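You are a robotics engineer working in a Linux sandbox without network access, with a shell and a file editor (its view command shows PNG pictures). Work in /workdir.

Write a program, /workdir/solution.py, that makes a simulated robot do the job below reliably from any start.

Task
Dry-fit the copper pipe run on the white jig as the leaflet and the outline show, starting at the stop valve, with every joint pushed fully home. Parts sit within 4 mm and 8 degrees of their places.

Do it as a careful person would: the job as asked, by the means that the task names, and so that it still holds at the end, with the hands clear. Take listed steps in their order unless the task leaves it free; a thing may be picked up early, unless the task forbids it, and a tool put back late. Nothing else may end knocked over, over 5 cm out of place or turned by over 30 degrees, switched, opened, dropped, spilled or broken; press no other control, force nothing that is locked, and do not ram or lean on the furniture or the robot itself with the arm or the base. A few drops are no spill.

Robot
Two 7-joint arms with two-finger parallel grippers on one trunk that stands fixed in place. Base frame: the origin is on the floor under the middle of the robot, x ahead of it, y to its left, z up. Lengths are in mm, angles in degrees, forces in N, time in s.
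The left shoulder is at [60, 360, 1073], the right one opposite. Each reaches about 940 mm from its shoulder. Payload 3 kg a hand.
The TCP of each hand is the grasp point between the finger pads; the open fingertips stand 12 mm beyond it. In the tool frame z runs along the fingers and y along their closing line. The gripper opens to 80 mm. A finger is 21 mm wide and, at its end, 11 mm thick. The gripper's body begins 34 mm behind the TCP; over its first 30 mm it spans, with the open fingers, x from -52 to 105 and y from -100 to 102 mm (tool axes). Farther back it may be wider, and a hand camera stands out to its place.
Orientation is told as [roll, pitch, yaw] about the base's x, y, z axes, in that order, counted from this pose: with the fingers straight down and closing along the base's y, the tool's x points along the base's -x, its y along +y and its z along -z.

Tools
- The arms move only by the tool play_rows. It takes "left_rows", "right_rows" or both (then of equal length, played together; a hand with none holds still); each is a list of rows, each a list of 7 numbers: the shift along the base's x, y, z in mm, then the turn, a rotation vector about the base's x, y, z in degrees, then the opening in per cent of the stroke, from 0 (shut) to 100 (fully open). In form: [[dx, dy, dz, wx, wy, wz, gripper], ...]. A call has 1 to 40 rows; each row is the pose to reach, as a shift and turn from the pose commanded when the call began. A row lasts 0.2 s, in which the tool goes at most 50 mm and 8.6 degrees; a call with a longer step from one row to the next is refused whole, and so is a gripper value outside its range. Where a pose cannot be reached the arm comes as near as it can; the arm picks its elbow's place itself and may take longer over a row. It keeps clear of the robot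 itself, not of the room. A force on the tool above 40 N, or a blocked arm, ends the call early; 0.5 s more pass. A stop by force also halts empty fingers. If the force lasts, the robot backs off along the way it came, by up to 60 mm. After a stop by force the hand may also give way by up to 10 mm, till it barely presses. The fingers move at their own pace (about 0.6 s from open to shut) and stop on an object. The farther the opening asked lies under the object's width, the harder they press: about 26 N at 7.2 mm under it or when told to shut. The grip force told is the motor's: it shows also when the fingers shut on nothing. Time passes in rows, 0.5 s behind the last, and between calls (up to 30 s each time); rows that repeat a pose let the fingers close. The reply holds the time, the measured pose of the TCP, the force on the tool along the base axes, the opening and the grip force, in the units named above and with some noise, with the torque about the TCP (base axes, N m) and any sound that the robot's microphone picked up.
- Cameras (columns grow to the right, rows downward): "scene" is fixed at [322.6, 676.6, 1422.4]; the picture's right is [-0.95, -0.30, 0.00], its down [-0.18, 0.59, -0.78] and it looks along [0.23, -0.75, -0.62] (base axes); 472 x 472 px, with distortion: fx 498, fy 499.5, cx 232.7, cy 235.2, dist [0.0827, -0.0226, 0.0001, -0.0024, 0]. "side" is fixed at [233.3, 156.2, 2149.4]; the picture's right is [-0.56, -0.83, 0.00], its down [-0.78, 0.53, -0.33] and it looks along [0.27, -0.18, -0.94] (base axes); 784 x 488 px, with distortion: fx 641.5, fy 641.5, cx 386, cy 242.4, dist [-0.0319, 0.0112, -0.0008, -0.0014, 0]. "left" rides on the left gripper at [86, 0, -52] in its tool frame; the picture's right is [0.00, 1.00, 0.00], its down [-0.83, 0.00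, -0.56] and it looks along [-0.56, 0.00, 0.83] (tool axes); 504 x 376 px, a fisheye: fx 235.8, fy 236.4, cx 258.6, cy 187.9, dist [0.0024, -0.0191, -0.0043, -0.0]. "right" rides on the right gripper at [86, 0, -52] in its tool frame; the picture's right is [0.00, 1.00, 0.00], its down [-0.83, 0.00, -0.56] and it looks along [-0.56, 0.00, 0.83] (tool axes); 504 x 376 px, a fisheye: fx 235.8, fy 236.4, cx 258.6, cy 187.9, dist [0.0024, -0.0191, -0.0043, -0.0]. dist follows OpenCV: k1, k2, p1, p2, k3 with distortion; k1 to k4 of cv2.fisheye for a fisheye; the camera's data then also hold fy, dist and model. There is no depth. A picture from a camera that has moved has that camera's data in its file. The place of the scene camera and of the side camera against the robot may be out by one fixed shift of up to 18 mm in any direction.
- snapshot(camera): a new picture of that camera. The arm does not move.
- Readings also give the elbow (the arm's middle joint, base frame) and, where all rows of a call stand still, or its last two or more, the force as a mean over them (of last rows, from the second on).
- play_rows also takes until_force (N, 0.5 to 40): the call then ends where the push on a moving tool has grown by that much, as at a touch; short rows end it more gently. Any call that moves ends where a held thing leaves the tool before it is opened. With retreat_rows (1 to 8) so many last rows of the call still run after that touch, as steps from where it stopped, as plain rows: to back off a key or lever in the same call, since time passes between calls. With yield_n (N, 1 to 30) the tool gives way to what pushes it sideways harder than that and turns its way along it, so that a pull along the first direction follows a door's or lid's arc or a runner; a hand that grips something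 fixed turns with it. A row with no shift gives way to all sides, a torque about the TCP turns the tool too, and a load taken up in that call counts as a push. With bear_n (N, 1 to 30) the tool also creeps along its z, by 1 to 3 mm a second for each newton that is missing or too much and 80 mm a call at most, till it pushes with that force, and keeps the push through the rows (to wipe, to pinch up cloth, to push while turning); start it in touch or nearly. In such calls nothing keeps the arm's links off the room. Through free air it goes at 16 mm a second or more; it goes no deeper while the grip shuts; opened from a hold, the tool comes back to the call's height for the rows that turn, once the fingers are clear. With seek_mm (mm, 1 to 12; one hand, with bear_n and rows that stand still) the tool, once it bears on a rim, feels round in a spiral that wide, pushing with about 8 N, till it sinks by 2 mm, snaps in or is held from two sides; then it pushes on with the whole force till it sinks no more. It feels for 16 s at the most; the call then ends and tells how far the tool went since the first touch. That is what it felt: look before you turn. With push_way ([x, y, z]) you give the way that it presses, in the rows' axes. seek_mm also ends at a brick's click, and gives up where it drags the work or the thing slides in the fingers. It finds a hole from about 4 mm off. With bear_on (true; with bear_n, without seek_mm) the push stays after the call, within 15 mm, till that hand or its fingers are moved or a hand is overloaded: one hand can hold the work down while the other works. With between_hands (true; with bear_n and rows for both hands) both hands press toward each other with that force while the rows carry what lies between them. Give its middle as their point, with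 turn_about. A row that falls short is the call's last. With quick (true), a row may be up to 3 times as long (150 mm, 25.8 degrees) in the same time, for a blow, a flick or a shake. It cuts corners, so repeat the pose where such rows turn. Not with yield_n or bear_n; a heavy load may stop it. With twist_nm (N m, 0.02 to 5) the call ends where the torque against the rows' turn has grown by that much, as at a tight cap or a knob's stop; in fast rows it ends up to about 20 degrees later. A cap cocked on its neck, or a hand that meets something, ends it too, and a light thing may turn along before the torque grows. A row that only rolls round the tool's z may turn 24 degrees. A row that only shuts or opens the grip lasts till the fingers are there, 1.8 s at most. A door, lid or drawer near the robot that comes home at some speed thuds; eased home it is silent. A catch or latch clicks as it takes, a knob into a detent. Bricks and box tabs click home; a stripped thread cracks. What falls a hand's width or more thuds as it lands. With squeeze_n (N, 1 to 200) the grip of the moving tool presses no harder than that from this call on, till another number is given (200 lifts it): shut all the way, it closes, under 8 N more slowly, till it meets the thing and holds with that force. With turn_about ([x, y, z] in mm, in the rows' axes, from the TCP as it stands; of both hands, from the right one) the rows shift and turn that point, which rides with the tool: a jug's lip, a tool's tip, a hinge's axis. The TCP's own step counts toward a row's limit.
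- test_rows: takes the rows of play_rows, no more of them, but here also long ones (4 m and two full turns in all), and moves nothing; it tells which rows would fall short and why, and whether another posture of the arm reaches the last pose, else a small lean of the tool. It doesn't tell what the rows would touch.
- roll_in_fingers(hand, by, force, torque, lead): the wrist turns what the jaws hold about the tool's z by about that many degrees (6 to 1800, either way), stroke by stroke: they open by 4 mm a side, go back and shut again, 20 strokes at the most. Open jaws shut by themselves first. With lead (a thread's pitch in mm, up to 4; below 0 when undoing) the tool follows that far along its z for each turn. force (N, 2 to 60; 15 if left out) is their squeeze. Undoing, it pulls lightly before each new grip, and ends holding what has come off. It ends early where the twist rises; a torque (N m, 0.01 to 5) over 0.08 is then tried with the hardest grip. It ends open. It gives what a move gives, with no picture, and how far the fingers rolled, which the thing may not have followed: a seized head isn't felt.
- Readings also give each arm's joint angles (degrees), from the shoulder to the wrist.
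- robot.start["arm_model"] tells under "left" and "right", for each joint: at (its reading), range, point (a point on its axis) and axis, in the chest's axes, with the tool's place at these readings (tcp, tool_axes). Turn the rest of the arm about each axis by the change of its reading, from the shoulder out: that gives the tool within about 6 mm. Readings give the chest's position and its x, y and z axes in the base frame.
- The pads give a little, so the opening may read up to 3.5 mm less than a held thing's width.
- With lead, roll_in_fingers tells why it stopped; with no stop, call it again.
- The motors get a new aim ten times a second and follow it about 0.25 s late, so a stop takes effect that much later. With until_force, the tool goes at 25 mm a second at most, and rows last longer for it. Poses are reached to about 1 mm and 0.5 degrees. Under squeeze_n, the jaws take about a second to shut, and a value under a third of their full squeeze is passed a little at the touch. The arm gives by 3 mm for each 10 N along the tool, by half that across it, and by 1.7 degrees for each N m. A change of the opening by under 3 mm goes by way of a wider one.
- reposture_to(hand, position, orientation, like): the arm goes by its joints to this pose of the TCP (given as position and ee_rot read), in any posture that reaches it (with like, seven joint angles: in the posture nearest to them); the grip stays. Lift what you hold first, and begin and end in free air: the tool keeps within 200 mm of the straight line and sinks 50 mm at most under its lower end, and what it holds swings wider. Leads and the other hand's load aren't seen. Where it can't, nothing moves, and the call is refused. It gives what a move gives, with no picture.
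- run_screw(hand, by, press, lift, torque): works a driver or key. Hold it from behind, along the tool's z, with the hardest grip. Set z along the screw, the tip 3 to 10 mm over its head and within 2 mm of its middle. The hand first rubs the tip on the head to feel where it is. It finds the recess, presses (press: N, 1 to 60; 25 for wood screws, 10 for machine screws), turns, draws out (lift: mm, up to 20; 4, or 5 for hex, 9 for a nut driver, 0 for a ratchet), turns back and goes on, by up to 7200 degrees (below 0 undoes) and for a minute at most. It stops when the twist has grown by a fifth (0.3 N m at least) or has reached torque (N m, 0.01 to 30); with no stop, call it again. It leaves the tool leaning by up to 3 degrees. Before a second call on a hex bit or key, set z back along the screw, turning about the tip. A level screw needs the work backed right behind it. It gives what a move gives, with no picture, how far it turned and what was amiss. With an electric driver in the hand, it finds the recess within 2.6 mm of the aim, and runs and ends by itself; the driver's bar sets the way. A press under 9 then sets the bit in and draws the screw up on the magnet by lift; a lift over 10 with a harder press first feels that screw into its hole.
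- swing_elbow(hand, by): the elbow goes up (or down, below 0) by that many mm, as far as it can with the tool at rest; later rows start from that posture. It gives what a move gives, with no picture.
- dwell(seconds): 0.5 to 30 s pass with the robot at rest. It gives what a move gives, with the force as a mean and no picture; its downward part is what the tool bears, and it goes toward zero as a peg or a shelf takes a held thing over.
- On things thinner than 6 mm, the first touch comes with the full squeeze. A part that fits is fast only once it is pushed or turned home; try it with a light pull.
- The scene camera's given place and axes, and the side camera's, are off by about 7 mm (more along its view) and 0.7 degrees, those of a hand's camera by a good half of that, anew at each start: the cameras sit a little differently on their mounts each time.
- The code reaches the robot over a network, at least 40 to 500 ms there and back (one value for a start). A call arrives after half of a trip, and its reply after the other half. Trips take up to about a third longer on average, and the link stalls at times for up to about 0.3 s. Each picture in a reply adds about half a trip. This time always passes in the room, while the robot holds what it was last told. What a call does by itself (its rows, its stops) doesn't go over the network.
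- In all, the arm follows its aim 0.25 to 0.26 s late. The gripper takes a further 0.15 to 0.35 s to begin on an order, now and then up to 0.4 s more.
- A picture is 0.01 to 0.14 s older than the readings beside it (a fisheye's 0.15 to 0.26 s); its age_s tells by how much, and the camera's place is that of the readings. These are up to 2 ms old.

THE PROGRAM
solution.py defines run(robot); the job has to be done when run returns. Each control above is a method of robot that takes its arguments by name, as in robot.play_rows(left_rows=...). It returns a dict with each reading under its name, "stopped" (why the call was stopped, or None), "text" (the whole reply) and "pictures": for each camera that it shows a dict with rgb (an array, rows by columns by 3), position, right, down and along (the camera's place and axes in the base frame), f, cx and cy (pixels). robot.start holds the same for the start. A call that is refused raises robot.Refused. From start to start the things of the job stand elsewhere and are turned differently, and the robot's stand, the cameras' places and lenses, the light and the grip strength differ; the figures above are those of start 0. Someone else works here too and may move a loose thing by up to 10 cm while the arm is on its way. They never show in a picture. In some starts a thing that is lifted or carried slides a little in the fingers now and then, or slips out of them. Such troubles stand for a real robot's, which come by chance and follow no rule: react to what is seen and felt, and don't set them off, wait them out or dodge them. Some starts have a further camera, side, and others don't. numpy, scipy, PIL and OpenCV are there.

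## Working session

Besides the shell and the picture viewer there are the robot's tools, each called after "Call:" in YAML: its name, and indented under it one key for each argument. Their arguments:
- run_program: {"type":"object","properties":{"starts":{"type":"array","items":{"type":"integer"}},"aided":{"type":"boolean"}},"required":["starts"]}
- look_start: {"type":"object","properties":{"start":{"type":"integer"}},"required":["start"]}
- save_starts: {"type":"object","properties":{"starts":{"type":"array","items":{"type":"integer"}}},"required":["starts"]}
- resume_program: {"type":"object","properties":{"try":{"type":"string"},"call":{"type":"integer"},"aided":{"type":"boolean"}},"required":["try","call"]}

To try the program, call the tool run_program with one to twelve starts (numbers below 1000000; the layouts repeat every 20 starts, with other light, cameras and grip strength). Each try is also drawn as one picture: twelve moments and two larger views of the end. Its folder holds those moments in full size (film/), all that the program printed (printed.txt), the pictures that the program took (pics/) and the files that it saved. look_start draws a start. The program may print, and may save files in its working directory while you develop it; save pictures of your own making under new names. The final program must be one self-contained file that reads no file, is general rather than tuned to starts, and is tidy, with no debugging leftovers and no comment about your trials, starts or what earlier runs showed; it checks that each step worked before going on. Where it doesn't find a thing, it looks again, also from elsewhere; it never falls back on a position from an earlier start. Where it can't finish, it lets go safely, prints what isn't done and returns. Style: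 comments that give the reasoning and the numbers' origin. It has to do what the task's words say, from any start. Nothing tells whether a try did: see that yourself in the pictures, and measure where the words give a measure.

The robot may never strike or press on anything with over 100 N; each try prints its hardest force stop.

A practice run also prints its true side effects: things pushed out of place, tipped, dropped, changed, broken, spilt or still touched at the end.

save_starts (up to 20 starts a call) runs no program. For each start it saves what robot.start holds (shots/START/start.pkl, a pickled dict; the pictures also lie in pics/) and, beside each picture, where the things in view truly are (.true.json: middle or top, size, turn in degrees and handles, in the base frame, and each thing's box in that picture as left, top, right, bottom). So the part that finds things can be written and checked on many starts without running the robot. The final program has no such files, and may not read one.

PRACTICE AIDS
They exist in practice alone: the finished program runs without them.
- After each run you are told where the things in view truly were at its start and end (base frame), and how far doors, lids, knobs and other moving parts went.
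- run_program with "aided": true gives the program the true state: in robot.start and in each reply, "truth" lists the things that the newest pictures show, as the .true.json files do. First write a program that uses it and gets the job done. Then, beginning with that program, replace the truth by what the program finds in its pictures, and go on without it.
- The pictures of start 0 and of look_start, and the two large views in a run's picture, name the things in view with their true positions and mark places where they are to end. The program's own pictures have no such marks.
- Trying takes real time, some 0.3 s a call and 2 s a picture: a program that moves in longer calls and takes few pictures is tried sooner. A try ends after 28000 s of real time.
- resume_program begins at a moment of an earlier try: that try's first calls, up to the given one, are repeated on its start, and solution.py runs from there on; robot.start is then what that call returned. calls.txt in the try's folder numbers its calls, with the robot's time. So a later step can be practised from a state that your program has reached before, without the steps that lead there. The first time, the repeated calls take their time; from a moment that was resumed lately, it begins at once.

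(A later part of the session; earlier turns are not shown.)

```bash
cd /workdir; cat src/a_head.py src/b_parts.py src/h_job.py
```

```text
"""Dry-fit the copper pipe run on the white jig, joint by joint from the stop valve.

Units are mm, degrees and N. A pose is a 4 x 4 matrix, in the base frame unless
said otherwise.
"""
import itertools
from collections import Counter, namedtuple
from contextlib import suppress
from functools import cache

import cv2
import numpy as np
from numpy.linalg import inv, norm
from scipy.optimize import least_squares
from scipy.spatial import cKDTree
from scipy.spatial.transform import Rotation


class Trouble(Exception):
    """A step went wrong in a way that a fresh look and another try may cure."""


class Lost(Exception):
    """Something that the job needs is nowhere to be seen."""


# ------------------------------------------------------------------ geometry

def pose(xyz=(0, 0, 0), turn=(0, 0, 0)):
    """Pose from a position and a rotation vector."""
    T = np.eye(4)
    T[:3, :3] = cv2.Rodrigues(np.radians(np.array(turn, float)))[0]
    T[:3, 3] = xyz
    return T


def level(x, y, z, yaw=0):
    return pose((x, y, z), (0, 0, yaw))


def levelled(T):
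    return level(*T[:3, 3], heading(T[:3, 0]))


def on_end(T):
    return abs(T[2, 0]) > .9


def shifted(T, by):
    return pose(by) @ T


def carry(T, points):
    return np.asarray(points, float) @ T[:3, :3].T + T[:3, 3]


def turn_between(A, B):
    """Rotation vector that takes the axes of A to those of B."""
    return Rotation.from_matrix(B[:3, :3] @ A[:3, :3].T).as_rotvec(degrees=True)


def heading(v):
    return np.degrees(np.arctan2(v[1], v[0]))


def wrap(angle):
    return (angle + 180) % 360 - 180


def unit(v):
    return v / (norm(v, axis=-1, keepdims=True) + 1e-12)


def box(low, high):
    return np.array(list(itertools.product(*zip(low, high))), float)


def lathe(profile, sides=36):
    """Vertices of a solid turned about x, from (x, radius) pairs."""
    a = np.arange(sides) * 2 * np.pi / sides
    return np.vstack([np.c_[np.full(sides, x), r * np.cos(a), r * np.sin(a)] for x, r in profile])


def skin(piece):
    """Points about 4 mm apart on the lines that join the first and last ring of a piece."""
    first, last = piece[piece[:, 0] == piece[0, 0]], piece[piece[:, 0] == piece[-1, 0]]
    count = int(abs(last[0, 0] - first[0, 0]) / 4) + 2
    return np.linspace(first, last, count).reshape(-1, 3)


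def cheapest(options):
    """The option whose first item, its cost, is least; None if there is none."""
    return min((o for o in options if o[0] is not None), key=lambda o: o[0], default=None)


def plus(*costs):
    return None if None in costs else sum(costs)


UP = np.array([0., 0, 1])
DOWNWARD = pose(turn=(0, 180, 0))   # the tool's axes with the fingers straight down


def tool_pose(xyz, yaw=0, pitch=0, roll=0):
    return level(*xyz, yaw) @ pose(turn=(0, pitch, 0)) @ pose(turn=(roll, 0, 0)) @ DOWNWARD


def tool_yaw(T):
    return wrap(heading(T[:3, 1]) - 90)


def lean(T):
    return np.degrees(np.arccos(min(1, -T[2, 2])))


# ------------------------------------------------------------------ the parts and the jig
# All sizes here were measured in close pictures of the kit and of the printed outline.

AXIS = 14.5         # the run's axis over the jig: the fittings rest on their 29 mm beads
DEPTH = 19.7        # a pipe goes this far into a socket
QUARTER = level(0, 0, 0, 90)


def socket(mouth, radius=12.5):
    """The bead and the sleeve of a socket that opens toward +x at x = mouth."""
    bead = [(0, 12.5), (.6, 13.1), (2, 14), (3.2, 14.4), (4.2, 14.5), (5.2, 14.35), (6.4, 13.7),
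            (7.7, radius)]
    return [lathe([(mouth - d, r) for d, r in bead]),
            lathe([(mouth - 7.7, radius), (mouth - 20, radius)])]


def bend():
    """The knee of an elbow, in slices, between sockets along +x and +y."""
    ring = lathe([(0, 12)]) - (0, 13, 0)
    rings = [carry(level(13, 13, 0, -a), ring) for a in np.linspace(0, 90, 7)]
    return [np.vstack(pair) for pair in zip(rings, rings[1:])]


# A way to grip a part: the point between the pads (part frame), the heading of the
# closing line, the width there, and how much less it is liked than the best one.
# A grip that covers the joint's end can only serve to move the part. One whose pads touch at
# a few points only has to be square to the part, and deep.
Grip = namedtuple("Grip", "x y across width cost covers square", defaults=(0, False, False))


class Kind:
    """One sort of part: convex pieces in its own frame, which lies level when z is up.

    nose is the distance from the origin to the end that meets the joint. dips holds the
    angles by which the nose may dip when the part lies by itself, on flat ground or in rails.
    """

    def __init__(self, name, colour, pieces, nose, grips, depth=DEPTH, dips=(0,)):
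        self.name, self.colour, self.pieces, self.grips = name, colour, pieces, grips
        self.nose, self.depth, self.dips = nose, depth, dips
        self.is_pipe = name.endswith("pipe")
        self.is_round = name not in ("tee", "elbow")
        self.is_small = self.is_round and not self.is_pipe
        cloud = np.vstack([skin(p) for p in pieces] if self.is_pipe else pieces)
        self.cloud = cloud[np.unique(np.round(cloud / 2.5), axis=0, return_index=True)[1]]
        self.middle = (cloud.min(0) + cloud.max(0)) / 2
        self.rest = -cloud[:, 2].min()      # its origin's height over the ground, when level


def pipe(name, length):
    # Held 9 mm from its free end, the fingers pass behind the saddle all the way home.
    half = length / 2
    grips = [Grip(s * (half - 9), 0, 90, 22, 1) for s in (1, -1)]
    if length > 110:    # only a long pipe leaves room between the saddle and the socket
        grips += [Grip(s * 27, 0, 90, 22) for s in (1, -1)]
    if length < 78:     # only a short one fits between the fingers end to end
        grips.append(Grip(0, 0, 0, length, 3, True))
    return Kind(name + " pipe", "copper", [lathe([(-half, 11), (half, 11)])], half, grips)


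def turned(pieces, yaw):
    return [carry(level(0, 0, 0, yaw), p) for p in pieces]


SHORT, MEDIUM, LONG = pipe("short", 76), pipe("medium", 96), pipe("long", 116)
TEE = Kind("tee", "copper",
           socket(33) + turned(socket(33), 90) + turned(socket(33), 180)
           + [lathe([(-13, 12), (13, 12)])] + turned([lathe([(0, 12), (13, 12)])], 90),
           33, [Grip(0, 29, 0, 29), Grip(29, 0, 90, 29, 1), Grip(-29, 0, 90, 29, 1)])
# An elbow is held by a bead, from a mouth to its back, or from its knee to both beads.
ELBOW = Kind("elbow", "copper", socket(33) + turned(socket(33), 90) + bend(), 33,
             [Grip(0, 29, 0, 29), Grip(29, 0, 90, 29), Grip(11.5, 0, 0, 44, 1.5, square=True),
              Grip(0, 11.5, 90, 44, 1.5, square=True), Grip(9.3, 9.3, 45, 37, 2, square=True)])
STOP_END = Kind("stop end", "copper",
                socket(12.5) + [lathe([(-7.5, 12.5), (-10, 12.2), (-11.7, 11), (-12.5, 9)])],
                12.5, [Grip(-2, 0, 90, 27.5), Grip(0, 0, 0, 25, 3, True)], dips=(-8, 3))
ADAPTOR = Kind("adaptor", "brass",
               socket(21.5, 13) + [lathe([(0, 15.5), (-7.5, 15.5)], 6),
                                   lathe([(-7.5, 10.4), (-21.5, 10.4)])],
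               21.5, [Grip(-19.5, 0, 90, 21), Grip(0, 0, 0, 43, 3, True)], dips=(-3,))
CAP = Kind("thread cap", "red", [lathe([(9, 13), (-8, 13), (-9, 12)])],
           9, [Grip(-2.5, 0, 90, 26), Grip(0, 0, 0, 18, 3, True)], depth=14)


def lookalikes(kind):
    """The kinds that one of this kind may really be, each with its pose in this one's frame."""
    if kind.is_pipe:
        return [(other, pose((end * (other.nose - kind.nose), 0, 0)))
                for other in (SHORT, MEDIUM, LONG) for end in (1, -1) if other is not kind]
    return [(TEE, level(0, 0, 0, yaw)) for yaw in (0, -90) if kind is ELBOW]


# The jig frame has its origin on the jig's top under the first tee, y toward the valve.
# The leaflet's steps: the part, its place (x, y, yaw), the heading in which it is pushed
# home, and the step whose part it joins (step 1 is the valve, which is fixed to the jig).
Step = namedtuple("Step", "kind x y yaw push joins")
STEPS = {
    2: Step(MEDIUM, 0, 61.3, 90, 90, 1),
    3: Step(TEE, 0, 0, 90, 90, 2),
    4: Step(MEDIUM, 0, -61.3, 90, 90, 3),
    5: Step(TEE, 0, -122.6, -90, 90, 4),
    6: Step(SHORT, 0, -173.9, 90, 90, 5),
    7: Step(ELBOW, 0, -225.2, 90, 90, 6),
    8: Step(LONG, -71.3, 0, 0, 0, 3),
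    9: Step(STOP_END, -122.1, 0, 0, 0, 8),
    10: Step(SHORT, 51.3, -122.6, 180, 180, 5),
    11: Step(ELBOW, 102.6, -122.6, 90, 180, 10),
    12: Step(LONG, 102.6, -51.3, -90, -90, 11),
    13: Step(STOP_END, 102.6, -.5, -90, -90, 12),
    14: Step(SHORT, -51.3, -225.2, 0, 0, 7),
    15: Step(ADAPTOR, -91.1, -225.2, 0, 0, 14),
    16: Step(CAP, -107.6, -225.2, 0, 0, 15),
}
SADDLES = [(0, 39, 90), (0, -84, 90), (0, -187, 90), (-104, 0, 0), (64, -122.6, 0),
           (102.6, -19, 90), (-64, -225.2, 0)]      # x, y and the heading of the pipe in it
PLATE = ((-167, -264), (136, 186))
VALVE = [box((-17, 90, 0), (17, 180, 32)), box((-22, 122, 0), (22, 168, 72))]  # body, wheel
TABLE_TO_JIG = 12   # the jig's thickness
TABLE_TO_KIT = 14   # the kit board's


def upstream(number):
    """The steps that lead from that one back to the valve, nearest first."""
    joins = STEPS[number].joins
    return [joins, *upstream(joins)] if joins in STEPS else []


def line_end(number):
    """The last step of the straight line that the step's part is pushed along."""
    onward = [n for n, step in STEPS.items() if (step.joins, step.push) == (number, STEPS[number].push)]
    return line_end(onward[0]) if onward else number


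# ------------------------------------------------------------------ feeling for a joint

class Aim:
    """What is believed about where a joint's middle is, across the way of pushing and upward.

    The pictures and the grasp give it to about 0.5 mm, now and then to 1.3 mm. A joint takes
    an end that is within 0.7 mm, so an end that meets the rim rules out a disc of that size.
    """
    places = np.array(list(itertools.product(np.arange(-3, 3.1, .25), repeat=2)))
    catches = np.exp(-2 * norm(places[:, None] - places, axis=2) ** 2)

    def __init__(self, doubt=.5):
        off = norm(self.places - (0, -.2), axis=1) / doubt  # too low is harmless: the jig holds it up
        self.belief = np.exp(-.5 * off ** 2) + .04 * np.exp(-.5 * (off / 2.6) ** 2)

    def best(self):
        return self.places[(self.catches @ self.belief).argmax()]

    def rule_out(self, aimed, met):
        self.belief *= np.clip((norm(self.places - met, axis=1) - .45) / .4, .05, 1)
        self.belief *= np.clip(norm(self.places - aimed, axis=1) / .6, .5, 1)

    def loosen(self):
        """After new pictures, what was felt before counts only half."""
        self.belief **= .5


# ------------------------------------------------------------------ the job

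CARRY = 62      # the TCP's height over the jig on the way: the load just clears the other parts
RELAY = (-90, -113)     # the middle of the jig's largest free area, which both arms reach
TABLE_HEIGHT = 740      # only a first guess: the calibration measures the jig's height
# Views of the outline: target x and y, the hand's yaw, pitch and roll, distance. Turns show how
# a camera sits sideways, leans how far back it sits, targets far apart how the jig is turned.
CALIBRATION = [(-30, -100, 0, 20, 0, 260), (0, -210, 0, 0, 0, 190), (-50, -215, -45, 25, 0, 175),
               (-20, -110, -75, 15, 0, 200), (60, -110, 0, 20, 20, 175), (-70, -10, 0, 20, -20, 175),
               (20, 0, 45, 10, 0, 190), (-40, -30, 100, 20, 0, 200), (-40, -200, 90, 10, 0, 190)]
# Pushing on a branch shoves the line that it comes from aside, by the 3 mm of play in the
# saddles, and can ease its joints. So before these steps, and at the end, fittings are pushed
# back: the fitting's step, the heading, and how far past the outline it may go. All of these
# pushes close the joints ahead of them, and the last ones are too short to lever on any other.
HOME = 5        # so far that it stops by itself
RIGHTING = {12: [(5, 0, 0), (11, 90, 0)],
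            14: [(11, 90, 0), (7, 90, HOME), (7, 180, 0)],
            "end": [(7, 90, HOME), (13, -90, HOME), (11, 90, 0), (9, 0, HOME), (16, 0, HOME),
                    (7, 180, 0), (11, 180, 1)]}


def persist(action, attempts=3):
    """Call action with the number of the attempt till it goes well."""
    for attempt in range(attempts - 1):
        with suppress(Trouble):
            return action(attempt)
    return action(attempts - 1)


class Fitter:
    def __init__(self, robot):
        self.robot = robot
        self.arms = [Arm(robot, side) for side in ("right", "left")]
        self.arm = None         # the one at work; the other one waits aside
        self.site = None
        self.held = None        # the part in the hand
        self.grasp = None       # the tool's pose in that part's frame
        self.width = 0          # that part's width between the pads
        self.seated = set()     # the steps that were seen to be done
        self.focus = None       # where the part in question was last seen

    # ---- getting about

    def turning_place(self, point):
        """A place near the point where the hand has room, and reach, to turn and lean any way."""
        out = (self.site.inland(point) - self.arm.shoulder) * (1, 1, 0)
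        return self.site.inland(self.site.inland(point) - unit(out) * max(0, norm(out) - 660))

    def travel(self, T):
        """To T by way of the carrying height; large turns are made where there is room."""
        arm, site = self.arm, self.site
        start, floor = arm.aim, site.jig[2, 3] + CARRY
        a, b = (np.r_[S[:2, 3], max(S[2, 3], floor)] for S in (start, T))
        turn = wrap(tool_yaw(T) - tool_yaw(start))
        # of the two ways round, take the one that stays within the last joint's range
        needed = (arm.wrist(T)[1] - arm.wrist(start)[1]
                  + heading(b - arm.shoulder) - heading(a - arm.shoulder))
        turn += 360 * round((needed - turn) / 360)
        stations = [(b, T, turn)]
        if abs(turn) > 12 or norm(b - a) > 130:
            # a load stays level on the way; an empty hand turns upright
            first, last = (S if self.held else tool_pose(a, tool_yaw(S)) for S in (start, T))
            stations = [(self.turning_place(a), first, 0), (self.turning_place(b), last, turn), (b, T, 0)]
        try:
            if a[2] - start[2, 3] > 2:
                arm.move(shifted(start, a - start[:3, 3]), still=0)
            for point, axes, spin in stations:
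                station = shifted(axes, point - axes[:3, 3])
                if norm(point - arm.aim[:3, 3]) > 2 or norm(turn_between(arm.aim, station)) > 1:
                    arm.sweep(station, spin)
            if b[2] - T[2, 3] > 2:
                arm.move(T)
        except Trouble:
            if self.holding() or not self.held:     # a load that slips out says nothing about T
                site.misses.append((T, 70))
< truncated lines 351-754 >
... fingers don't get round the standing {kind.name}")
        _, arm, take, leave = cheapest(options)
        self.use(arm)
        self.travel(take @ pose((0, 0, -55)))
        self.take(part, take, width)
        arm.move(shifted(arm.aim, 20 * UP), pace=8, still=0)
        self.lay_down(leave)

    def put_aside(self):
        """Empty the hand, onto the jig's free area."""
        if self.holding():
            site, part = self.site, self.held
            grasp, obstacles = Grasp(self.grasp, self.width, 0, False), site.obstacles()
            places = [stance(site, self.arm, part.kind, T, grasp, obstacles) for T in self.free_spots(part)]
            if any(places):
                return self.lay_down(cheapest(filter(None, places))[1])
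            # It has swung too far in the fingers to be laid flat: set it down as it hangs.
            tool = tool_pose(carry(site.jig, (*RELAY, AXIS + 5)), tool_yaw(self.arm.aim))
            self.lay_down(tool)
        elif self.held:
            self.focus, self.held = self.arm.tool[:3, 3], None  # it has fallen about here

    # ---- joining

    def insert(self, number):
        """Bring the held part in front of its joint, feel for the joint and push the part in."""
        site, part, aim = self.site, self.held, Aim()
        for tries in (1, 3, 5, 7):
            if self.check_hold(shifted(self.entry(number), 35 * UP), suspect=tries > 3):
                aim = Aim(doubt=.9)
            if self.enter(number, aim, tries):
                return self.let_go(number)
            self.arm.move(shifted(self.arm.aim, 35 * UP), pace=10, still=0)
            if STEPS[number].joins in site.placed:      # pushes on its rim may have shifted it
                self.inspect(STEPS[number].joins)
            aim.loosen()
        raise Trouble(f"the {part.kind.name} didn't find its joint")

    def entry(self, number):
        """The tool pose with the held part just short of its joint."""
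        site, kind = self.site, self.held.kind
        found = approach(site, self.arm, number, self.grasp, self.width, site.obstacles(), slack=1.5)
        if not found:
            raise Trouble(f"as it sits in the fingers, the {kind.name} can't be brought home")
        return shifted(found[1], -site.way(number) * (kind.depth + START_GAP))

    def enter(self, number, aim, tries):
        """Try that many places for the joint, and push home at the first that takes the end."""
        arm, kind, site = self.arm, self.held.kind, self.site
        start, way = self.entry(number), site.way(number)
        axes = np.array([way, np.cross(UP, way), UP])
        nose = carry(inv(start), site.goal(number)[:3, 3] + way * (kind.nose - kind.depth - START_GAP))
        saddle = site.saddle(number)

        def aimed(place):
            """The tool's pose with the nose at that place. A pipe swings about its saddle for it."""
            T = shifted(start, place @ axes[1:])
            if saddle is None:
                return T
            tip = carry(T, nose)
            ahead, aside, _ = axes @ (tip - saddle) + (START_GAP, 0, 0)
            swing = heading((ahead, aside - np.clip(aside, -PLAY, PLAY)))
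            dip = heading((ahead, max(0, -place[1] - .25)))
            return pose(tip, swing * UP + dip * axes[1]) @ pose(-tip) @ T

        arm.move(shifted(start, 40 * UP), still=0)
        arm.settle(shifted(aimed(aim.best() * (1, 0)), 18 * UP), nose, .5)
        if arm.feel(-17.5 * UP, 5, pace=1.5):
            early = arm.tool[2, 3] - start[2, 3]
            note("touched", early)
            if early > 3:
                return False
            start = shifted(start, (early + .5) * UP)   # saddle and jig are a sure measure of height

        def progress():     # along the way, across it and upward, from where the ends meet
            return axes @ (carry(arm.tool, nose) - carry(start, nose)) - (START_GAP, 0, 0)

        def push(depth, force):
            """Push on to that depth, easing off sideways at each stop, as long as that gains ground."""
            reached = max(progress()[0], 0)
            while arm.feel(way * (depth - progress()[0]), force) and progress()[0] > reached + .7:
                reached = progress()[0]
                arm.play([arm.aim])
                sideways = (axes @ (arm.force - rest))[1:] @ axes[1:]
                note("  stop", progress(), axes @ (arm.force - rest))
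                if norm(sideways) > 2:      # the arm gives by 0.15 to 0.3 mm for each N
                    arm.play([shifted(arm.aim, .15 * sideways)], still=0)

        for _ in range(tries):
            place = aim.best()
            arm.settle(aimed(place), nose, .3, 2)
            if not self.holding():
                raise Trouble(f"the {kind.name} has left the fingers")
            rest = arm.force
            with suppress(Trouble):     # however a push ends, what counts is how far it got
                push(7, 5)
                if progress()[0] > 5:   # more than the run's play can give
                    swing = turn_between(aimed(place), start)
                    if norm(swing) > .5:    # back in line, which draws the fitting along
                        arm.play(arm.line(pose(saddle, swing) @ pose(-saddle) @ arm.aim, .5))
                        note("  straight", swing, progress(), axes @ (arm.force - rest))
                    push(kind.depth + 4, 8)
            if progress()[0] > 5:
                note("in", progress())
                arm.relax(way)
                return True
            note("blocked", progress(), place)
            aim.rule_out(place, progress()[1:])
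            arm.move(shifted(arm.aim, -way * (progress()[0] + START_GAP)), still=0)
        return False

    def inspect(self, number):
        """Look at a placed part and the fitting before it. Returns how far it stands from home.

        Once both ends of a pipe are in, only the distance of the fittings tells of its joints.
        """
        site, part, way = self.site, self.site.placed[number], self.site.way(number)
        before = next((n for n in upstream(number) if not STEPS[n].kind.is_pipe), None)
        pair = [site.placed[n] for n in (before, number) if n]
        view = self.look_at(np.vstack([p.points() for p in pair]), UP, 185)
        view.hand += [carry(self.arm.tool @ inv(self.grasp), p) for p in self.held.kind.pieces] if self.held else []
        spread, drawn = (5, 5, .3, .5, .5, 3), site.drawn(number)
        for other in pair[:-1]:
            T, quality = fit(other.kind, other.T, [view], site.others(other), other.T, spread, 4)
            if quality < .4:
                raise Trouble(f"the {other.kind.name} isn't seen in its place")
            other.T = T
        home = shifted(drawn, way * (site.astray(before, drawn[:3, 3]) @ way))
        fits = [fit(part.kind, T, [view], site.others(part), T, spread, 4)
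                for T in (shifted(home, -way * back) for back in (0, 6, 13))]
        T, quality = max(fits, key=lambda f: f[1] + .05 * (f is fits[0]))
        off = home[:3, 3] - T[:3, 3]
        gap = off @ way
        note("seen", number, quality, "gap", gap, inv(site.jig) @ pose(T[:3, 3] - drawn[:3, 3] + site.jig[:3, 3]) @ pose(turn=turn_between(drawn, T)))
        if (quality < .4 or not -4.5 < gap < part.kind.depth - 1 or norm(off - gap * way) > 6
                or norm(turn_between(drawn, T)) > 10):
            self.give_up(number)
            raise Trouble(f"the {part.kind.name} isn't in its joint")
        part.T = T
        return gap

    def give_up(self, number):
        """Count a placed part as loose again, unless others hang on it."""
        site = self.site
        if not any(STEPS[n].joins == number for n in site.placed):
            self.seated.discard(number)
            site.loose.append(site.placed.pop(number))
            self.focus = site.loose[-1].middle()

    def press(self, number, toward, past):
        """Push a placed part in that heading with the shut fingers, to past mm beyond the outline.

        It stops earlier at 8 N, which is well over a joint's friction.
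        """
        site, part = self.site, self.site.placed[number]
        way, origin = (site.jig @ level(0, 0, 0, toward))[:3, 0], site.drawn(number)[:3, 3]
        on_an_end = part.kind.is_round or part.kind is TEE and toward == STEPS[number].push
        back = origin - way * (part.kind.nose if on_an_end else 12)
        lag = max(0, -site.astray(number, origin) @ way) + 7    # it may have moved since it was seen
        everything, others = site.obstacles() + (0, 0, 0, 1.5), site.obstacles(but=site.placed.values())
        options = []
        for arm, (cost, touch) in itertools.product(self.arms, pushers(back, way)):
            cost += 3 * (arm is not self.arm) + abs(wrap(tool_yaw(touch) - tool_yaw(arm.aim))) / 180
            if not options or cost < cheapest(options)[0]:
                cost = plus(cost, site.cost(arm, shifted(touch, -way * lag), [0], everything),
                            site.cost(arm, shifted(touch, way * min(past, 2)), [0], others))
                options += [(cost, arm, touch)] * (cost is not None)
        if not options:
            raise Trouble(f"the fingers don't get behind the {part.kind.name}")
        _, arm, touch = cheapest(options)
        self.use(arm)
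        start = shifted(touch, -way * lag)
        arm.opening = 0
        self.travel(start @ pose((0, 0, -45)))
        arm.settle(start @ pose((0, 0, -30)), within=.6, tries=2)
        if arm.feel(start[:3, 2] * 30, 7, pace=3):
            site.misses.append((start, 2))
            arm.release(0)
            raise Trouble(f"the fingers met something behind the {part.kind.name}")
        for _ in range(3):      # the joints' friction leaves up to 1 mm of a move undone
            rest = past + (touch - arm.tool)[:3, 3] @ way
            if rest < .3 or arm.feel(way * rest, 8):
                break
        note("pressed", number, toward, (arm.tool - touch)[:3, 3] @ way, arm.force @ way, arm.side, touch @ DOWNWARD)
        arm.move(shifted(arm.aim, -way * 4), still=0)
        arm.release(0)

    def set_right(self, when):
        """Do the pushes that are due before that step."""
        for number, toward, past in RIGHTING.get(when, []):
            if number in self.site.placed:
                with suppress(Trouble):     # the look that follows tells what is left to do
                    self.press(number, toward, past)

    # ---- the sequence

    def fit_part(self, number):
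        """Bring one part from wherever it lies into its joint."""
        kind, site = STEPS[number].kind, self.site
        for _ in range(4):      # more than one round only if it is laid down for a new grip
            self.search(kind)
            part = min((p for p in site.loose if p.kind is kind),
                       key=lambda p: norm(p.middle() - carry(site.jig, (*RELAY, 0))))
            self.focus = part.middle()
            self.measure(part)
            if on_end(part.T):
                self.topple(part)
                self.look_over(self.focus)
                continue
            arm, grasp, tool, relay = self.plan(part, number)
            self.pick(part, number, arm, grasp, tool)
            if relay is None:
                return self.insert(number)
            self.lay_down(relay)
        raise Trouble(f"no grip takes the {kind.name} to its place")

    def seat(self, number):
        """Push till the joint looks shut, or nearly so and a push gains nothing more."""
        gap = self.inspect(number)
        for _ in range(3):
            if gap < .7:
                return
            self.press(number, STEPS[number].push, HOME)
            before, gap = gap, self.inspect(number)
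            if before - .7 < gap < 2:
                return
        if gap > 4:     # a smaller gap is left to the pushes of later steps and the last check
            self.give_up(number)
            raise Trouble(f"the {STEPS[number].kind.name} won't go home")

    def do_step(self, number, again):
        """One step of the leaflet; again says that an earlier try at it went wrong."""
        site, joins = self.site, STEPS[number].joins
        if again:
            self.put_aside()
            self.look_over(self.focus)
        if number not in site.placed:
            self.set_right(number)
            if joins in site.placed and (again or number in RIGHTING or joins != number - 1):
                if self.inspect(joins) > 3:
                    self.seat(line_end(joins) if line_end(joins) in site.placed else joins)
            self.fit_part(number)
        self.seat(number)

    def assemble(self):
        """Always work on the first step that isn't known to be done."""
        troubles, again = Counter(), False
        while waiting := [n for n in STEPS if n not in self.seated]:
            number = waiting[0]
            try:
                self.do_step(number, again)
                self.seated.add(number)
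                again = False
            except Trouble as trouble:
                print(f"Step {number}: {trouble}.")
                troubles[number] += 1
                again = True
                if troubles[number] > 9:
                    raise

    def fault(self, number):
        """A fitting's gap and its distance from the outline, as a share of what may be left.

        The pictures are good to about 1 mm. A bad reading is taken again, as a few are far out.
        """
        worst = np.inf
        for _ in range(2):
            if worst > 1 and number in self.site.placed:
                with suppress(Trouble):
                    gap = self.inspect(number)
                    off = norm(self.site.astray(number, self.site.drawn(number)[:3, 3]))
                    worst = min(worst, max(gap / 1.5, off / 3.3))
        return worst

    def finish(self):
        """Later pushes can ease earlier joints and shift the run: push it all together, and check it."""
        for _ in range(3):
            self.set_right("end")
            faults = {n: self.fault(n) for n, step in STEPS.items() if not step.kind.is_pipe}
            if max(faults.values()) <= 1 or len(self.site.placed) < len(STEPS):
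                break
        self.seated -= {n for n, fault in faults.items() if fault > 1.3}

    def run(self):
        try:
            persist(self.survey_jig)
            persist(self.survey_table)
            for _ in range(3):
                if len(self.seated) < len(STEPS):
                    self.assemble()
                    self.finish()
        except (Trouble, Lost) as trouble:
            print(f"Stopped: {trouble}.")
            with suppress(Trouble):
                self.put_aside()
        with suppress(Trouble):
            self.park()
        missing = [f"{n} ({step.kind.name})" for n, step in STEPS.items() if n not in self.seated]
        print("Not done: step " + ", ".join(missing) if missing else "The run is fitted and checked.")


def run(robot):
    Fitter(robot).run()
```

```bash
cd /workdir; sed -n 100,330p src/h_job.py
```

```text
        except Trouble:
            if self.holding() or not self.held:     # a load that slips out says nothing about T
                site.misses.append((T, 70))
            raise

    def park(self):
        """Bring the arm at work back in front of its shoulder, out of the other one's way."""
        if self.arm:
            arm, top = self.arm, self.site.jig[2, 3]
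            self.travel(tool_pose((*self.turning_place(arm.aim[:3, 3])[:2], top + 200)))
            # The left arm steps outward. The right one has the wall there, so it rises till
            # the other's wrist passes under it.
            front = arm.shoulder + (330, 0, 0)
            x, y, _ = front + (0, 200, 0) if arm.outward > 0 else self.site.inland(front)
            arm.sweep(tool_pose((x, y, top + 280)))
            if arm.outward < 0:
                arm.sweep(tool_pose((x, y, top + 580)))
            self.arm = None

    def use(self, arm):
        if arm is not self.arm:
            self.park()
            self.arm, (x, y, _) = arm, self.site.inland(arm.aim[:3, 3] + (60, 0, 0))
            arm.sweep(tool_pose((x, y, self.site.jig[2, 3] + 280)))

    def viewpoint(self, arm, points, way, distance):
        """Cost and tool pose for a picture of all the points, from about the direction way."""
        site, target = self.site, (points.min(0) + points.max(0)) / 2
        obstacles, options = site.obstacles(), []
        inward = unit((site.inland(arm.shoulder + (400, 0, 0)) - target) * (1, 1, 0))
        if self.held:   # the hand must lean aside for the camera to see past its load
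            rolls, load = (0, 25, -25), unit(carry(inv(self.grasp @ CAMERA), self.held.kind.cloud))
        else:
            rolls, load = (0,), -UP[None]
        for give in (0, .2, .4, .7, 1):
            eye = target + distance * unit(way + give * inward)
            for yaw, pitch, roll in itertools.product(range(-180, 180, 30), (0, 15, 30, -15), rolls):
                T = tool_pose(eye, yaw, pitch, roll) @ inv(CAMERA)
                rays = unit((points - eye) @ T[:3, :3])
                # the picture is free from 11 degrees behind the camera to 52 toward the fingers
                ahead = np.degrees(np.arctan2(-rays[:, 0], rays[:, 2]))
                if (-11 < ahead.min() and ahead.max() < 52 and abs(rays[:, 1]).max() < .76
                        and (rays @ load.T).max() < .997 and T[2, 3] > site.jig[2, 3] + CARRY - 5):
                    options.append((plus(site.cost(arm, T, [self.width if self.held else 80], obstacles), 8 * give,
                                         (abs(pitch) + abs(roll)) / 40,
                                         abs(wrap(yaw - tool_yaw(arm.aim))) / 60), T))
            if give and cheapest(options):
                return cheapest(options)

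    def look_at(self, points, way, distance):
        """A picture of the points, by the arm at work unless the other is much better placed."""
        options = [(found[0] + 4 * (arm is not self.arm), arm, found[1])
                   for arm in ([self.arm] if self.held else self.arms)
                   if (found := self.viewpoint(arm, points, way, distance))]
        if not options:
            raise Trouble("no camera gets a view of the place")
        _, arm, T = cheapest(options)
        self.use(arm)
        if not self.held:
            arm.opening = 80    # the fingers leave the picture on the way
        self.travel(T)
        return arm.look(self.site.kit())

    def look_over(self, spot, way=UP):
        """Take stock of the loose parts round that spot."""
        spot = np.r_[spot[:2], self.site.jig[2, 3]]
        ring = spot + 130 * np.array([(1, 0, 0), (-1, 0, 0), (0, 1, 0), (0, -1, 0)])
        self.take_stock(self.look_at(ring, way, 290), spot)

    # ---- surveying

    def survey_jig(self, attempt):
        """Find the jig, and calibrate both hand cameras on its outline."""
        height, left = TABLE_HEIGHT + TABLE_TO_JIG, self.arms[1]
        score, jig = max((find_jig(View(data), height) for data in self.robot.start["pictures"].values()),
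                         key=lambda found: found[0])
        if attempt:
            score = 0
            self.park()
        for y in (100, 250, -30):
            if score < .25:     # look again, from over the table; no wall is near the left arm
                left.sweep(tool_pose((480 + 50 * attempt, y, height + 320)))
                score, jig = find_jig(left.look(), height)
        if score < .25:
            raise Trouble("the jig isn't in sight")
        self.site, self.arm = Site(jig), left
        shots, colours = [], ([], [])
        for k, arm in enumerate(self.arms):
            self.use(arm)
            for x, y, yaw, pitch, roll, distance in CALIBRATION:
                T = tool_pose(carry(self.site.jig, (x, y, 0)), -arm.outward * yaw, pitch, roll)
                T = T @ pose(-distance * LOOKS_ALONG) @ inv(CAMERA)
                for _ in range(5):
                    if arm.strain(T) is None:
                        T = shifted(T, 30 * unit((arm.shoulder - T[:3, 3]) * (1, 1, .3)))
                if arm.strain(T) is not None:
                    with suppress(Trouble):     # a picture from short of that pose serves as well
                        self.travel(T)
                view = arm.look()
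                if not shots and (closer := find_jig(view, height))[0] > .25:
                    self.site = Site(closer[1])
                if found := locate(view, self.site.jig):
                    shots.append((k, view.reported, *found))
                    colour, seen = view.plan(view.data["rgb"], self.site.jig @ pose((*RELAY, 0)), 50, 4)
                    colours[k].append(colour[seen].astype(float))
            if len(colours[k]) < 4:
                raise Trouble("the outline doesn't match the pictures")
        jig, mounts = calibrate(self.site.jig, shots)
        self.site = Site(jig)
        for arm, mount, colour in zip(self.arms, mounts, map(np.vstack, colours)):
            colour = colour[(colour.max(1) < 250) & (colour.min(1) > 60)]
            arm.mount, arm.white = mount, np.median(colour / colour[:, 1:2], 0)

    def survey_table(self, attempt):
        """Find the kit board with its parts, the wall at the table's end and the leaflet."""
        site = self.site
        table = site.jig @ pose((0, 0, -TABLE_TO_JIG))
        self.use(self.arms[0])
        target, leaflet = carry(table, (-20, PLATE[0][1] - 60 * attempt, 0)), []
        for height in (330, 290):   # first from the jig's end, then from over the board
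            self.travel(tool_pose(site.inland(target + (-40, 0, height)), 0, 12) @ inv(CAMERA))
            view = self.arm.look()
            board, size, wall = find_board(view, table)
            leaflet += find_leaflet(view, table)
            # the first view shows more of the leaflet's foot, the second its end
            ends = [found.end for found in leaflet]
            target, site.walls = board[:3, 3], [wall, *(found._replace(end=max(ends)) for found in leaflet[:1])]
        site.boards[1:] = [(board, -size / 2, size / 2)]
        view.board = site.kit()
        view.maps.clear()
        self.take_stock(view, target)
        site.add_rails()

    def take_stock(self, view, centre, half=200):
        """Replace what is known of the loose parts round centre by what the view shows."""
        site = self.site
        frame = level(*centre[:2], site.jig[2, 3] + AXIS)
        shown = [p for p in site.loose if abs(p.middle() - centre)[:2].max() < half - 40
                 and view.within(view.project(p.points())).all()]
        site.loose = [p for p in site.loose if p not in shown]
        known = [*site.placed.values(), *site.loose]
        hidden = site.valve + [piece for p in known for piece in p.pieces()]
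        missing = Counter(step.kind for step in STEPS.values()) - Counter(p.kind for p in known)

        def rate(part):
            for _ in range(2):
                part.T, quality = fit(part.kind, part.T, [view], hidden, levelled(part.T),
                                      lying(part.kind, .5), 5)
            doubts = on_end(part.T) + sum(g.kind is part.kind and norm(g.middle() - part.middle()) < 20
                                          for g in site.ghosts)
            return quality * filling(view, part.kind, part.T) ** .5 - .08 * doubts

        # Most parts lie where they were, and an earlier close look is better than this one.
        found = []
        for part in shown:
            again = Part(part.kind, part.T)
            quality = rate(again)
            if abs(again.points() - part.points()).max() < 4:
                found.append((quality + .12, part))
        for kind, count in missing.items():
            for x, y, yaw in candidates(view, kind, frame, half, hidden, count + 4):
                # follow the line of sight to the height at which it would lie there
                point, eye = carry(frame, (x, y, 0)), view.place[:3, 3]
                point += (point - eye) * (site.ground(point) + kind.rest - point[2]) / (point - eye)[2]
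                poses = [site.lay(kind, point[:2], yaw + extra) for extra in (0, 90, 180, 270)]
                for T in poses + site.stand(kind, point[:2]) if kind.is_small else poses[:1]:
                    part = Part(kind, T)
                    found.append((rate(part), part))
        # Best first, with a bonus for size: an elbow's shape is also found within a tee.
        taken = []
        for quality, part in sorted(found, key=lambda f: -f[0] - len(f[1].kind.cloud) ** .5 / 200):
            core = carry(part.T, part.kind.cloud[::7] * .7 + part.kind.middle * .3)
            if quality > .4 and missing[part.kind] and all(
                    norm(core[:, None] - other, axis=2).min() > 4 for other in taken):
                missing[part.kind] -= 1
                taken.append(core)
                site.loose.append(part)

    def search(self, kind):
        """Look over the table till a loose part of that kind is known."""
        site = self.site
        spots = [site.boards[1][0][:3, 3]]
        spots += [carry(site.jig, (x, y, 0)) for x, y in
                  ((-20, -150), (0, 80), (60, -330), (-80, -560), (90, -560), (-200, -200), (0, 300))]
        for way, spot in itertools.product((UP, unit(UP + (0, .5, 0))), spots):
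            if any(p.kind is kind for p in site.loose):
                return
            with suppress(Trouble):     # some spots are out of reach
                self.look_over(spot, way)
        raise Lost(f"no {kind.name} is to be seen")

    def measure(self, part):
        """Two close pictures from opposite sides give a loose part's full pose.

        They are taken along a fitting, so that one of them looks into its mouth.
        """
        kind, site = part.kind, self.site
        for _ in range(2):
            side = levelled(part.T)[:3, int(kind.is_pipe)]
            if side @ ((self.arm.tool @ CAMERA)[:3, 3] - part.middle()) < 0:
                side = -side
            views = [self.look_at(part.points(1.2), unit(UP + sign * .55 * side), 160)
                     for sign in (1, -1)]
            found, quality = resting_pose(site, part, views)
            if found.kind is kind and quality < .5:
                site.ghosts.append(Part(kind, part.T))
                raise Trouble(f"the {kind.name} isn't where it was")
            part.kind, part.T = found.kind, found.T
            if found.kind is not kind:
                raise Trouble(f"what looked like a {kind.name} is a {found.kind.name}")
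            if not kind.is_small or on_end(part.T) or abs(side @ part.T[:3, 0]) > .7:
                break

    # ---- handling

    def plan(self, part, number):
        """Arm, grasp, tool pose at the part, and where to lay it down if it needs a new grip."""
        site, kind = self.site, part.kind
        obstacles = site.obstacles(but=[part])
        every = sorted(grasps(kind), key=lambda g: g.cost)

        @cache
        def joining(k, arm, slack):
            tool, width, _, covers = every[k]
            return not covers and approach(site, arm, number, tool, width, obstacles, slack)

        def direct(T, slack, enough=0):
            """The best way to take the part from T straight to its joint."""
            best = None
            for (k, grasp), arm in itertools.product(enumerate(every), self.arms):
                if best and (grasp.cost > best[0] or best[0] < enough):
```

```bash
cd /workdir; sed -n 330,512p src/h_job.py; cat src/g_plan.py
```

```text
                if best and (grasp.cost > best[0] or best[0] < enough):
                    break
                if join := joining(k, arm, min(slack, 1)):
                    cost = grasp.cost + join[0] + .5 * (arm is not self.arm)
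                    if not best or cost < best[0]:
                        if take := stance(site, arm, kind, T, grasp, obstacles, slack):
                            best = cheapest([best or [None], (cost + take[0], arm, grasp, take[1], None)])
            return best

        def by_relay(slack):
            """The best way to lay the part down so that it can go straight on from there."""
            takes = [(grasp.cost + take[0], arm, grasp, take[1]) for grasp in every for arm in self.arms
                     if (take := stance(site, arm, kind, part.T, grasp, obstacles, slack))]
            options = []
            for spot in self.free_spots(part):
                if part.relays and spot[:3, 0] @ part.T[:3, 0] > .8:
                    continue    # turned as it is now, it was no good
                for cost, arm, grasp, tool in sorted(takes, key=lambda t: t[0])[:12]:
                    if leave := stance(site, arm, kind, spot, grasp, obstacles, slack):
                        if onward := direct(spot, slack, enough=3):
                            options.append((.3 * (cost + leave[0]) + onward[0] + 3, arm, grasp, tool, leave[1]))
                        break
            return cheapest(options)

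        # In a tight spot the margins may shrink by up to 2 mm, as the fingers go down by feel.
        # That is better than laying a part down twice: an elbow tips over its beads each time.
        for slack in (0, 1, 2) if part.relays else ():
            if best := direct(part.T, slack):
                return best[1:]
        for slack in (0, 1, 2):
            best = direct(part.T, slack)
            if not best or best[0] > 7:
                best = cheapest(filter(None, (best, by_relay(slack))))
            if best:
                return best[1:]
        raise Trouble(f"no grip takes the {kind.name} to its place")

    def free_spots(self, part):
        """Poses on the jig's free area in which the part could be laid down."""
        for shift in ((0, 0), (0, 45), (0, -45)):
            xy = carry(self.site.jig, (*np.add(RELAY, shift), 0))[:2]
            if all(norm(p.middle()[:2] - xy) > p.kind.nose + part.kind.nose + 15
                   for p in self.site.loose if p is not part):
                return [self.site.lay(part.kind, xy, yaw) for yaw in range(0, 360, 45)]
        return []

    def grip(self, tool, width, name):
        """Bring the fingers down round something that wide, and shut them on it."""
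        arm = self.arm
        arm.opening = min(width + SPARE, 80)
        arm.settle(tool @ pose((0, 0, -30)), within=.6, tries=2)
        blocked = arm.feel(tool[:3, 2] * 29, 7, pace=3)
        if not blocked:
            arm.settle(tool, within=.5, tries=2)
            arm.shut()
        # the pads give by up to 3.5 mm
        if blocked or not -4.5 < arm.width - width < 2.5:
            self.site.misses.append((tool, 2))
            found = "met something beside" if blocked else f"shut to {arm.width:.0f} mm on"
            arm.release(width + SPARE)
            raise Trouble(f"the fingers {found} the {name}")

    def take(self, part, tool, width):
        self.grip(tool, width, part.kind.name)
        self.site.loose.remove(part)
        self.held, self.grasp, self.width = part, inv(part.T) @ tool, width

    def pick(self, part, number, arm, grasp, tool):
        kind, site = part.kind, self.site
        self.use(arm)
        arm.opening = 80
        self.travel(tool @ pose((0, 0, -55)))
        # a last look: it may have been moved in the meantime
        T, quality = fit(kind, part.T, [arm.look(site.kit())], site.others(part), part.T, (3, 3, .1, .1, .1, 3), 4)
        shift = T[:3, 3] - part.T[:3, 3]
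        if quality < .45 or norm(shift) > 3:
            raise Trouble(f"the {kind.name} isn't where it was")
        part.T = shifted(part.T, shift / 2)
        self.take(part, shifted(tool, shift / 2), grasp.width)
        off, way = part.T[:3, 3] - site.goal(number)[:3, 3], site.way(number)
        if norm(off) < kind.depth + 4:      # left from an earlier try, it may be in the joint
            arm.feel(-way * (kind.depth + 5 + off @ way), 12)
        arm.move(shifted(arm.aim, 20 * UP), pace=8, still=0)

    def holding(self):
        """Whether there is still something between the pads."""
        return self.held is not None and self.arm.width > self.width - 6

    def check_hold(self, near, suspect):
        """See how the part sits in the fingers, close to that pose but against a plain ground.

        Returns whether it has slid. Unless that is suspected already, the picture must clearly say so.
        """
        arm, part, site = self.arm, self.held, self.site
        kind, obstacles = part.kind, site.obstacles()
        tree = cKDTree(obstacles[:, :3])

        def clutter(T):
            eye, cloud = (T @ CAMERA)[:3, 3], carry(T @ inv(self.grasp), kind.cloud[::5])
            behind = eye + (cloud - eye) * np.arange(1.2, 3, .04)[:, None, None]
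            return (tree.query(behind, distance_upper_bound=6)[0] < 6).any(0).mean()

        places = [shifted(near, (x, y, 10)) for x, y in itertools.product((0, -35, 35, -65), (0, -35, 35))]
        place = cheapest((plus(site.cost(arm, T, [self.width], obstacles + (0, 0, 0, 3)), 8 * clutter(T),
                               norm(T[:3, 3] - near[:3, 3]) / 80), T) for T in places)
        self.travel(place[1] if place else near)
        view = arm.look()
        if not self.holding():
            raise Trouble(f"the {kind.name} has left the fingers")
        part.T = arm.tool @ inv(self.grasp)
        others, rolls = site.others(part), not kind.is_round
        # The pads fix it across the fingers; it can slide and swing between them.
        starts = [arm.tool @ pose((0, 0, slide), (0, swing, 0)) @ inv(self.grasp)
                  for slide, swing in ((0, 0), (0, -9), (0, 9), (7, 0))]
        spread = 4, .4, 4, 3 * rolls, 6, .5 if kind.is_pipe else 3
        fits = [fit(kind, T, [view], others, arm.tool, spread, 6) for T in starts]
        T, quality = max(fits, key=lambda f: f[1] + .05 * (f is fits[0]))
        # Only a shift across the line of sight is seen well enough to tell a slip by.
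        before, after = (carry(S, kind.cloud) - view.place[:3, 3] for S in (part.T, T))
        moved = norm(np.cross(unit(before), after), axis=1).max()
        note("hold", quality, moved, inv(arm.tool) @ T @ self.grasp)
        if quality < .45:
            raise Trouble(f"the {kind.name} doesn't sit in the fingers as it was taken")
        close, fair = fit(kind, part.T, [view], others, arm.tool, (.7, .4, .4, .5 * rolls, .5, .5), 2)
        slid = moved > 2.5 and quality > fair + (-.03 if suspect else .08)
        note("fair", fair)
        if slid:
            print(f"The {kind.name} has slid by {moved:.0f} mm in the fingers.")
        T = fit(kind, T, [view], others, arm.tool, spread, 2)[0] if slid else close
        note("tight", inv(arm.tool) @ T @ self.grasp)
        self.grasp = inv(T) @ arm.tool
        return slid

    def let_go(self, number=None):
        """Open the hand; number is the step whose joint the part is in."""
        part, self.held, arm = self.held, None, self.arm
        part.T = arm.tool @ inv(self.grasp)
        self.focus = part.middle()
        if number:
            self.site.placed[number] = part
            arm.open_to(self.width + 7)
            arm.move(shifted(arm.aim, -1.5 * self.site.way(number)), still=0)   # off the saddle
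        else:
            self.site.loose.append(part)
        arm.release(self.width + 7)

    def lay_down(self, tool):
        """Lower the held part at that tool pose till it touches, and let go."""
        arm, part = self.arm, self.held
        self.travel(shifted(tool, 35 * UP))
        if not self.holding():
            raise Trouble(f"the {part.kind.name} has left the fingers")
        if not arm.feel(-25 * UP, 4, pace=3) and not arm.feel(-16 * UP, 3, pace=.8):
            raise Trouble(f"the {part.kind.name} found no ground")
        self.let_go()
        part.relays += 1

    def topple(self, part):
        """Lay a part that stands on end on its side, by turning the hand through 75 degrees.

        The hand can lean 50 degrees away from its camera and 25 toward it. So leaning, the
        fingertips clear the ground if the pads' middle is 15.5 mm over it. Where there is no
        room to lean, the part is only moved to the jig's free area, still standing.
        """
        site, kind = self.site, part.kind
        obstacles, width = site.obstacles(but=[part]), min(2 * kind.cloud[:, 1].max(), 29)
        places = [np.r_[T[:2, 3], site.ground(T[:3, 3]) + 15.5] for T in [part.T, *self.free_spots(part)[:1]]]
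        options = []
        for arm, (pitches, detour) in itertools.product(self.arms, (((50, -25), 0), ((0, 0), 20))):
            best = [cheapest((site.cost(arm, T, (width, width + SPARE), obstacles, .5), T)
                             for yaw in range(0, 360, 15)
                             for T in [tool_pose(xyz, yaw, pitch) @ pose((0, 0, -3.4))])
                    for xyz, pitch in zip(places, pitches)]
            if len(best) == 2 and all(best):
                options.append((detour + best[0][0] + best[1][0], arm, best[0][1], best[1][1]))
        if not options:
            raise Trouble(f"the fingers don't get round the standing {kind.name}")
        _, arm, take, leave = cheapest(options)
        self.use(arm)
        self.travel(take @ pose((0, 0, -55)))
        self.take(part, take, width)
        arm.move(shifted(arm.aim, 20 * UP), pace=8, still=0)
        self.lay_down(leave)
# ------------------------------------------------------------------ choosing a grasp

# tool is the tool's pose in the part's frame.
Grasp = namedtuple("Grasp", "tool width cost covers")
SPARE = 11      # the fingers open this much wider than the part to come and go
START_GAP = 3.5     # between the two ends, before a push
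PLAY = .5       # how far a pipe may lie aside in its saddle, which has 1 mm to spare each way


def grasps(kind):
    """Every grip of the part, from both sides, leaning in several ways.

    The pads are centred 3.4 mm beyond the TCP; shallower grips keep the tips off rails.
    """
    for grip in kind.grips:
        rolls = (0,) if kind.is_round or grip.square else (0, 8, -8)
        rises = (3.4, 5) if grip.square else (3.4, 5, 6.5, 8)
        for side, pitch, roll, rise in itertools.product((90, -90), (0, 10, -10, 20, -20, 28, -28),
                                                         rolls, rises):
            tool = tool_pose((grip.x, grip.y, 0), grip.across + side, pitch, roll) @ pose((0, 0, -rise))
            # the camera sees what lies on its side of the fingers far better
            hidden = carry(inv(tool), kind.middle)[0] < -10
            yield Grasp(tool, grip.width, grip.cost + 1.5 * hidden + (rise - 3.4) / 3, grip.covers)


def pushers(point, way):
    """Costs and tool poses in which the shut fingers, going that way, touch the point.

    Their tips are 21 mm square and best reach 7 mm below it. They never lead, as they would
    lift the part, and the fingers' sloping backs never overhang it.
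    """
    for yaw, pitch, roll, depth in itertools.product((0, 90, 180, 270), (0, 10, -10, 20, -20, 28, -28),
                                                     (0, 8, -8), (7, 3, -2.5)):
        tool = tool_pose(point, heading(way) + yaw, pitch, roll) @ pose((0, 0, depth - 12))
        side, back, lead = way @ tool[:3, :3]
        if lead < .02 and (abs(back) < .5 or lead > -.02):
            # leaning over a round back of 12 mm radius, they touch it a little sooner
            sooner = (10.5 + 12) / np.hypot(side, back) - 12
            yield lean(tool) / 15 + (7 - depth) / 10, shifted(tool, -way * sooner)


def likenesses(kind, T):
    """Poses that the part can't be told from T in: round ones may roll, pipes swap ends."""
    rolls = (0,) if not kind.is_round else (0, 8, -8) if kind is ADAPTOR else (0, 7, -7, 11.5, -11.5, 16, -16)
    return [T @ level(0, 0, 0, yaw) @ pose(turn=(roll, 0, 0))
            for yaw in ((0, 180) if kind.is_pipe else (0,)) for roll in rolls]


def stance(site, arm, kind, T, grasp, obstacles, slack=0):
    """Cost and tool pose for taking or leaving a part at T with that grasp, or None."""
    gaps = grasp.width + SPARE, grasp.width
    tools = [S @ grasp.tool for S in likenesses(kind, T) if S[:3, 0] @ T[:3, 0] > 0]
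    return cheapest((plus(site.cost(arm, tool, gaps, obstacles, slack), lean(tool) / 15), tool)
                    for tool in tools)


def approach(site, arm, number, held, width, obstacles, slack=0):
    """Cost and tool pose at home for pushing a step's part all the way in, or None.

    held is the tool's pose in the part's frame.
    """
    kind, way, options = STEPS[number].kind, site.way(number), []
    for home in (S @ held for S in likenesses(kind, site.goal(number))):
        cost = 0
        for back, gaps in ((0, (width, width + 7)), (kind.depth + START_GAP + 1, [width]),
                           (kind.depth / 2, [width])):
            here = site.cost(arm, shifted(home, -way * back), gaps, obstacles, slack)
            if here is None:
                break
            cost = max(cost, here)
        else:
            options.append((cost + lean(home) / 10, home))
    return cheapest(options)
```

Call:
run_program:
  starts: [3]
  aided: true

```text
start 3: the program ran to its end; ended at 3862 s after 2346 calls; force stops 0; side effects: none; picture: runs/035_start3/film.png
truly, at the start (base frame, mm): medium copper pipe middle [632.0, -449.0, 765.0], turned -85.0 degrees; beaded copper tee middle [511.0, -371.0, 769.0], turned 170.0 degrees; medium copper pipe middle [619.0, -300.0, 765.0], turned -85.0 degrees; beaded copper tee middle [429.0, -348.0, 769.0], turned -85.0 degrees; short copper pipe middle [645.0, -599.0, 765.0], turned -85.0 degrees; beaded copper elbow middle [520.0, -440.0, 769.0], turned -85.0 degrees; long copper pipe middle [641.0, -549.0, 765.0], turned -85.0 degrees; copper stop end middle [526.0, -525.0, 769.0], turned -85.0 degrees; short copper pipe middle [624.0, -350.0, 765.0], turned -85.0 degrees;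 beaded copper elbow middle [438.0, -447.0, 769.0], turned -85.0 degrees; long copper pipe middle [628.0, -399.0, 765.0], turned -85.0 degrees; copper stop end middle [532.0, -590.0, 769.0], turned -85.0 degrees; short copper pipe middle [637.0, -499.0, 765.0], turned -85.0 degrees; brass tap adaptor middle [453.0, -531.0, 768.0], turned -85.0 degrees; thread cap middle [452.0, -597.0, 767.0], turned -85.0 degrees; copper kit board middle [545.0, -457.0, 750.0], turned -85.0 degrees
truly, at the end (base frame, mm): medium copper pipe middle [563.0, -50.0, 766.0], turned 0.0 degrees; beaded copper tee middle [553.0, 11.0, 767.0], turned 90.0 degrees; medium copper pipe middle [562.0, 72.0, 766.0], turned 0.0 degrees; beaded copper tee middle [572.0, -111.0, 767.0], turned -90.0 degrees; short copper pipe middle [508.0, -213.0, 767.0], turned 90.0 degrees; beaded copper elbow middle [551.0, -204.0, 767.0], turned 88.0 degrees; long copper pipe middle [665.0, -41.0, 766.0], turned 0.0 degrees; copper stop end middle [440.0, 11.0, 766.0], turned 90.0 degrees; short copper pipe middle [562.0, -163.0, 766.0], turned 178.0 degrees; beaded copper elbow middle [656.0, -103.0, 767.0], turned 90.0 degrees; long copper pipe middle [491.0, 11.0, 766.0], turned 90.0 degrees; copper stop end middle [665.0, 10.0, 766.0], turned -2.0 degrees; short copper pipe middle [614.0, -112.0, 766.0], turned -91.0 degrees; brass tap adaptor middle [468.0, -213.0, 766.0], turned 90.0 degrees; thread cap middle [451.0, -214.0, 765.0], turned -90.0 degrees
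Step 2: the right arm didn't get there: stopped in row 3 (right hand): the held thing left the tool; the commanded pose is now the measured one.
The long pipe has slid by 4 mm in the fingers.
Step 13: the right arm didn't get there: stopped in row 10 (right hand): the held thing left the tool; the commanded pose is now the measured one.
Step 15: the right arm didn't get there: stopped in row 2 (right hand): the held thing left the tool; the commanded pose is now the measured one.
The adaptor has slid by 3 mm in the fingers.
```

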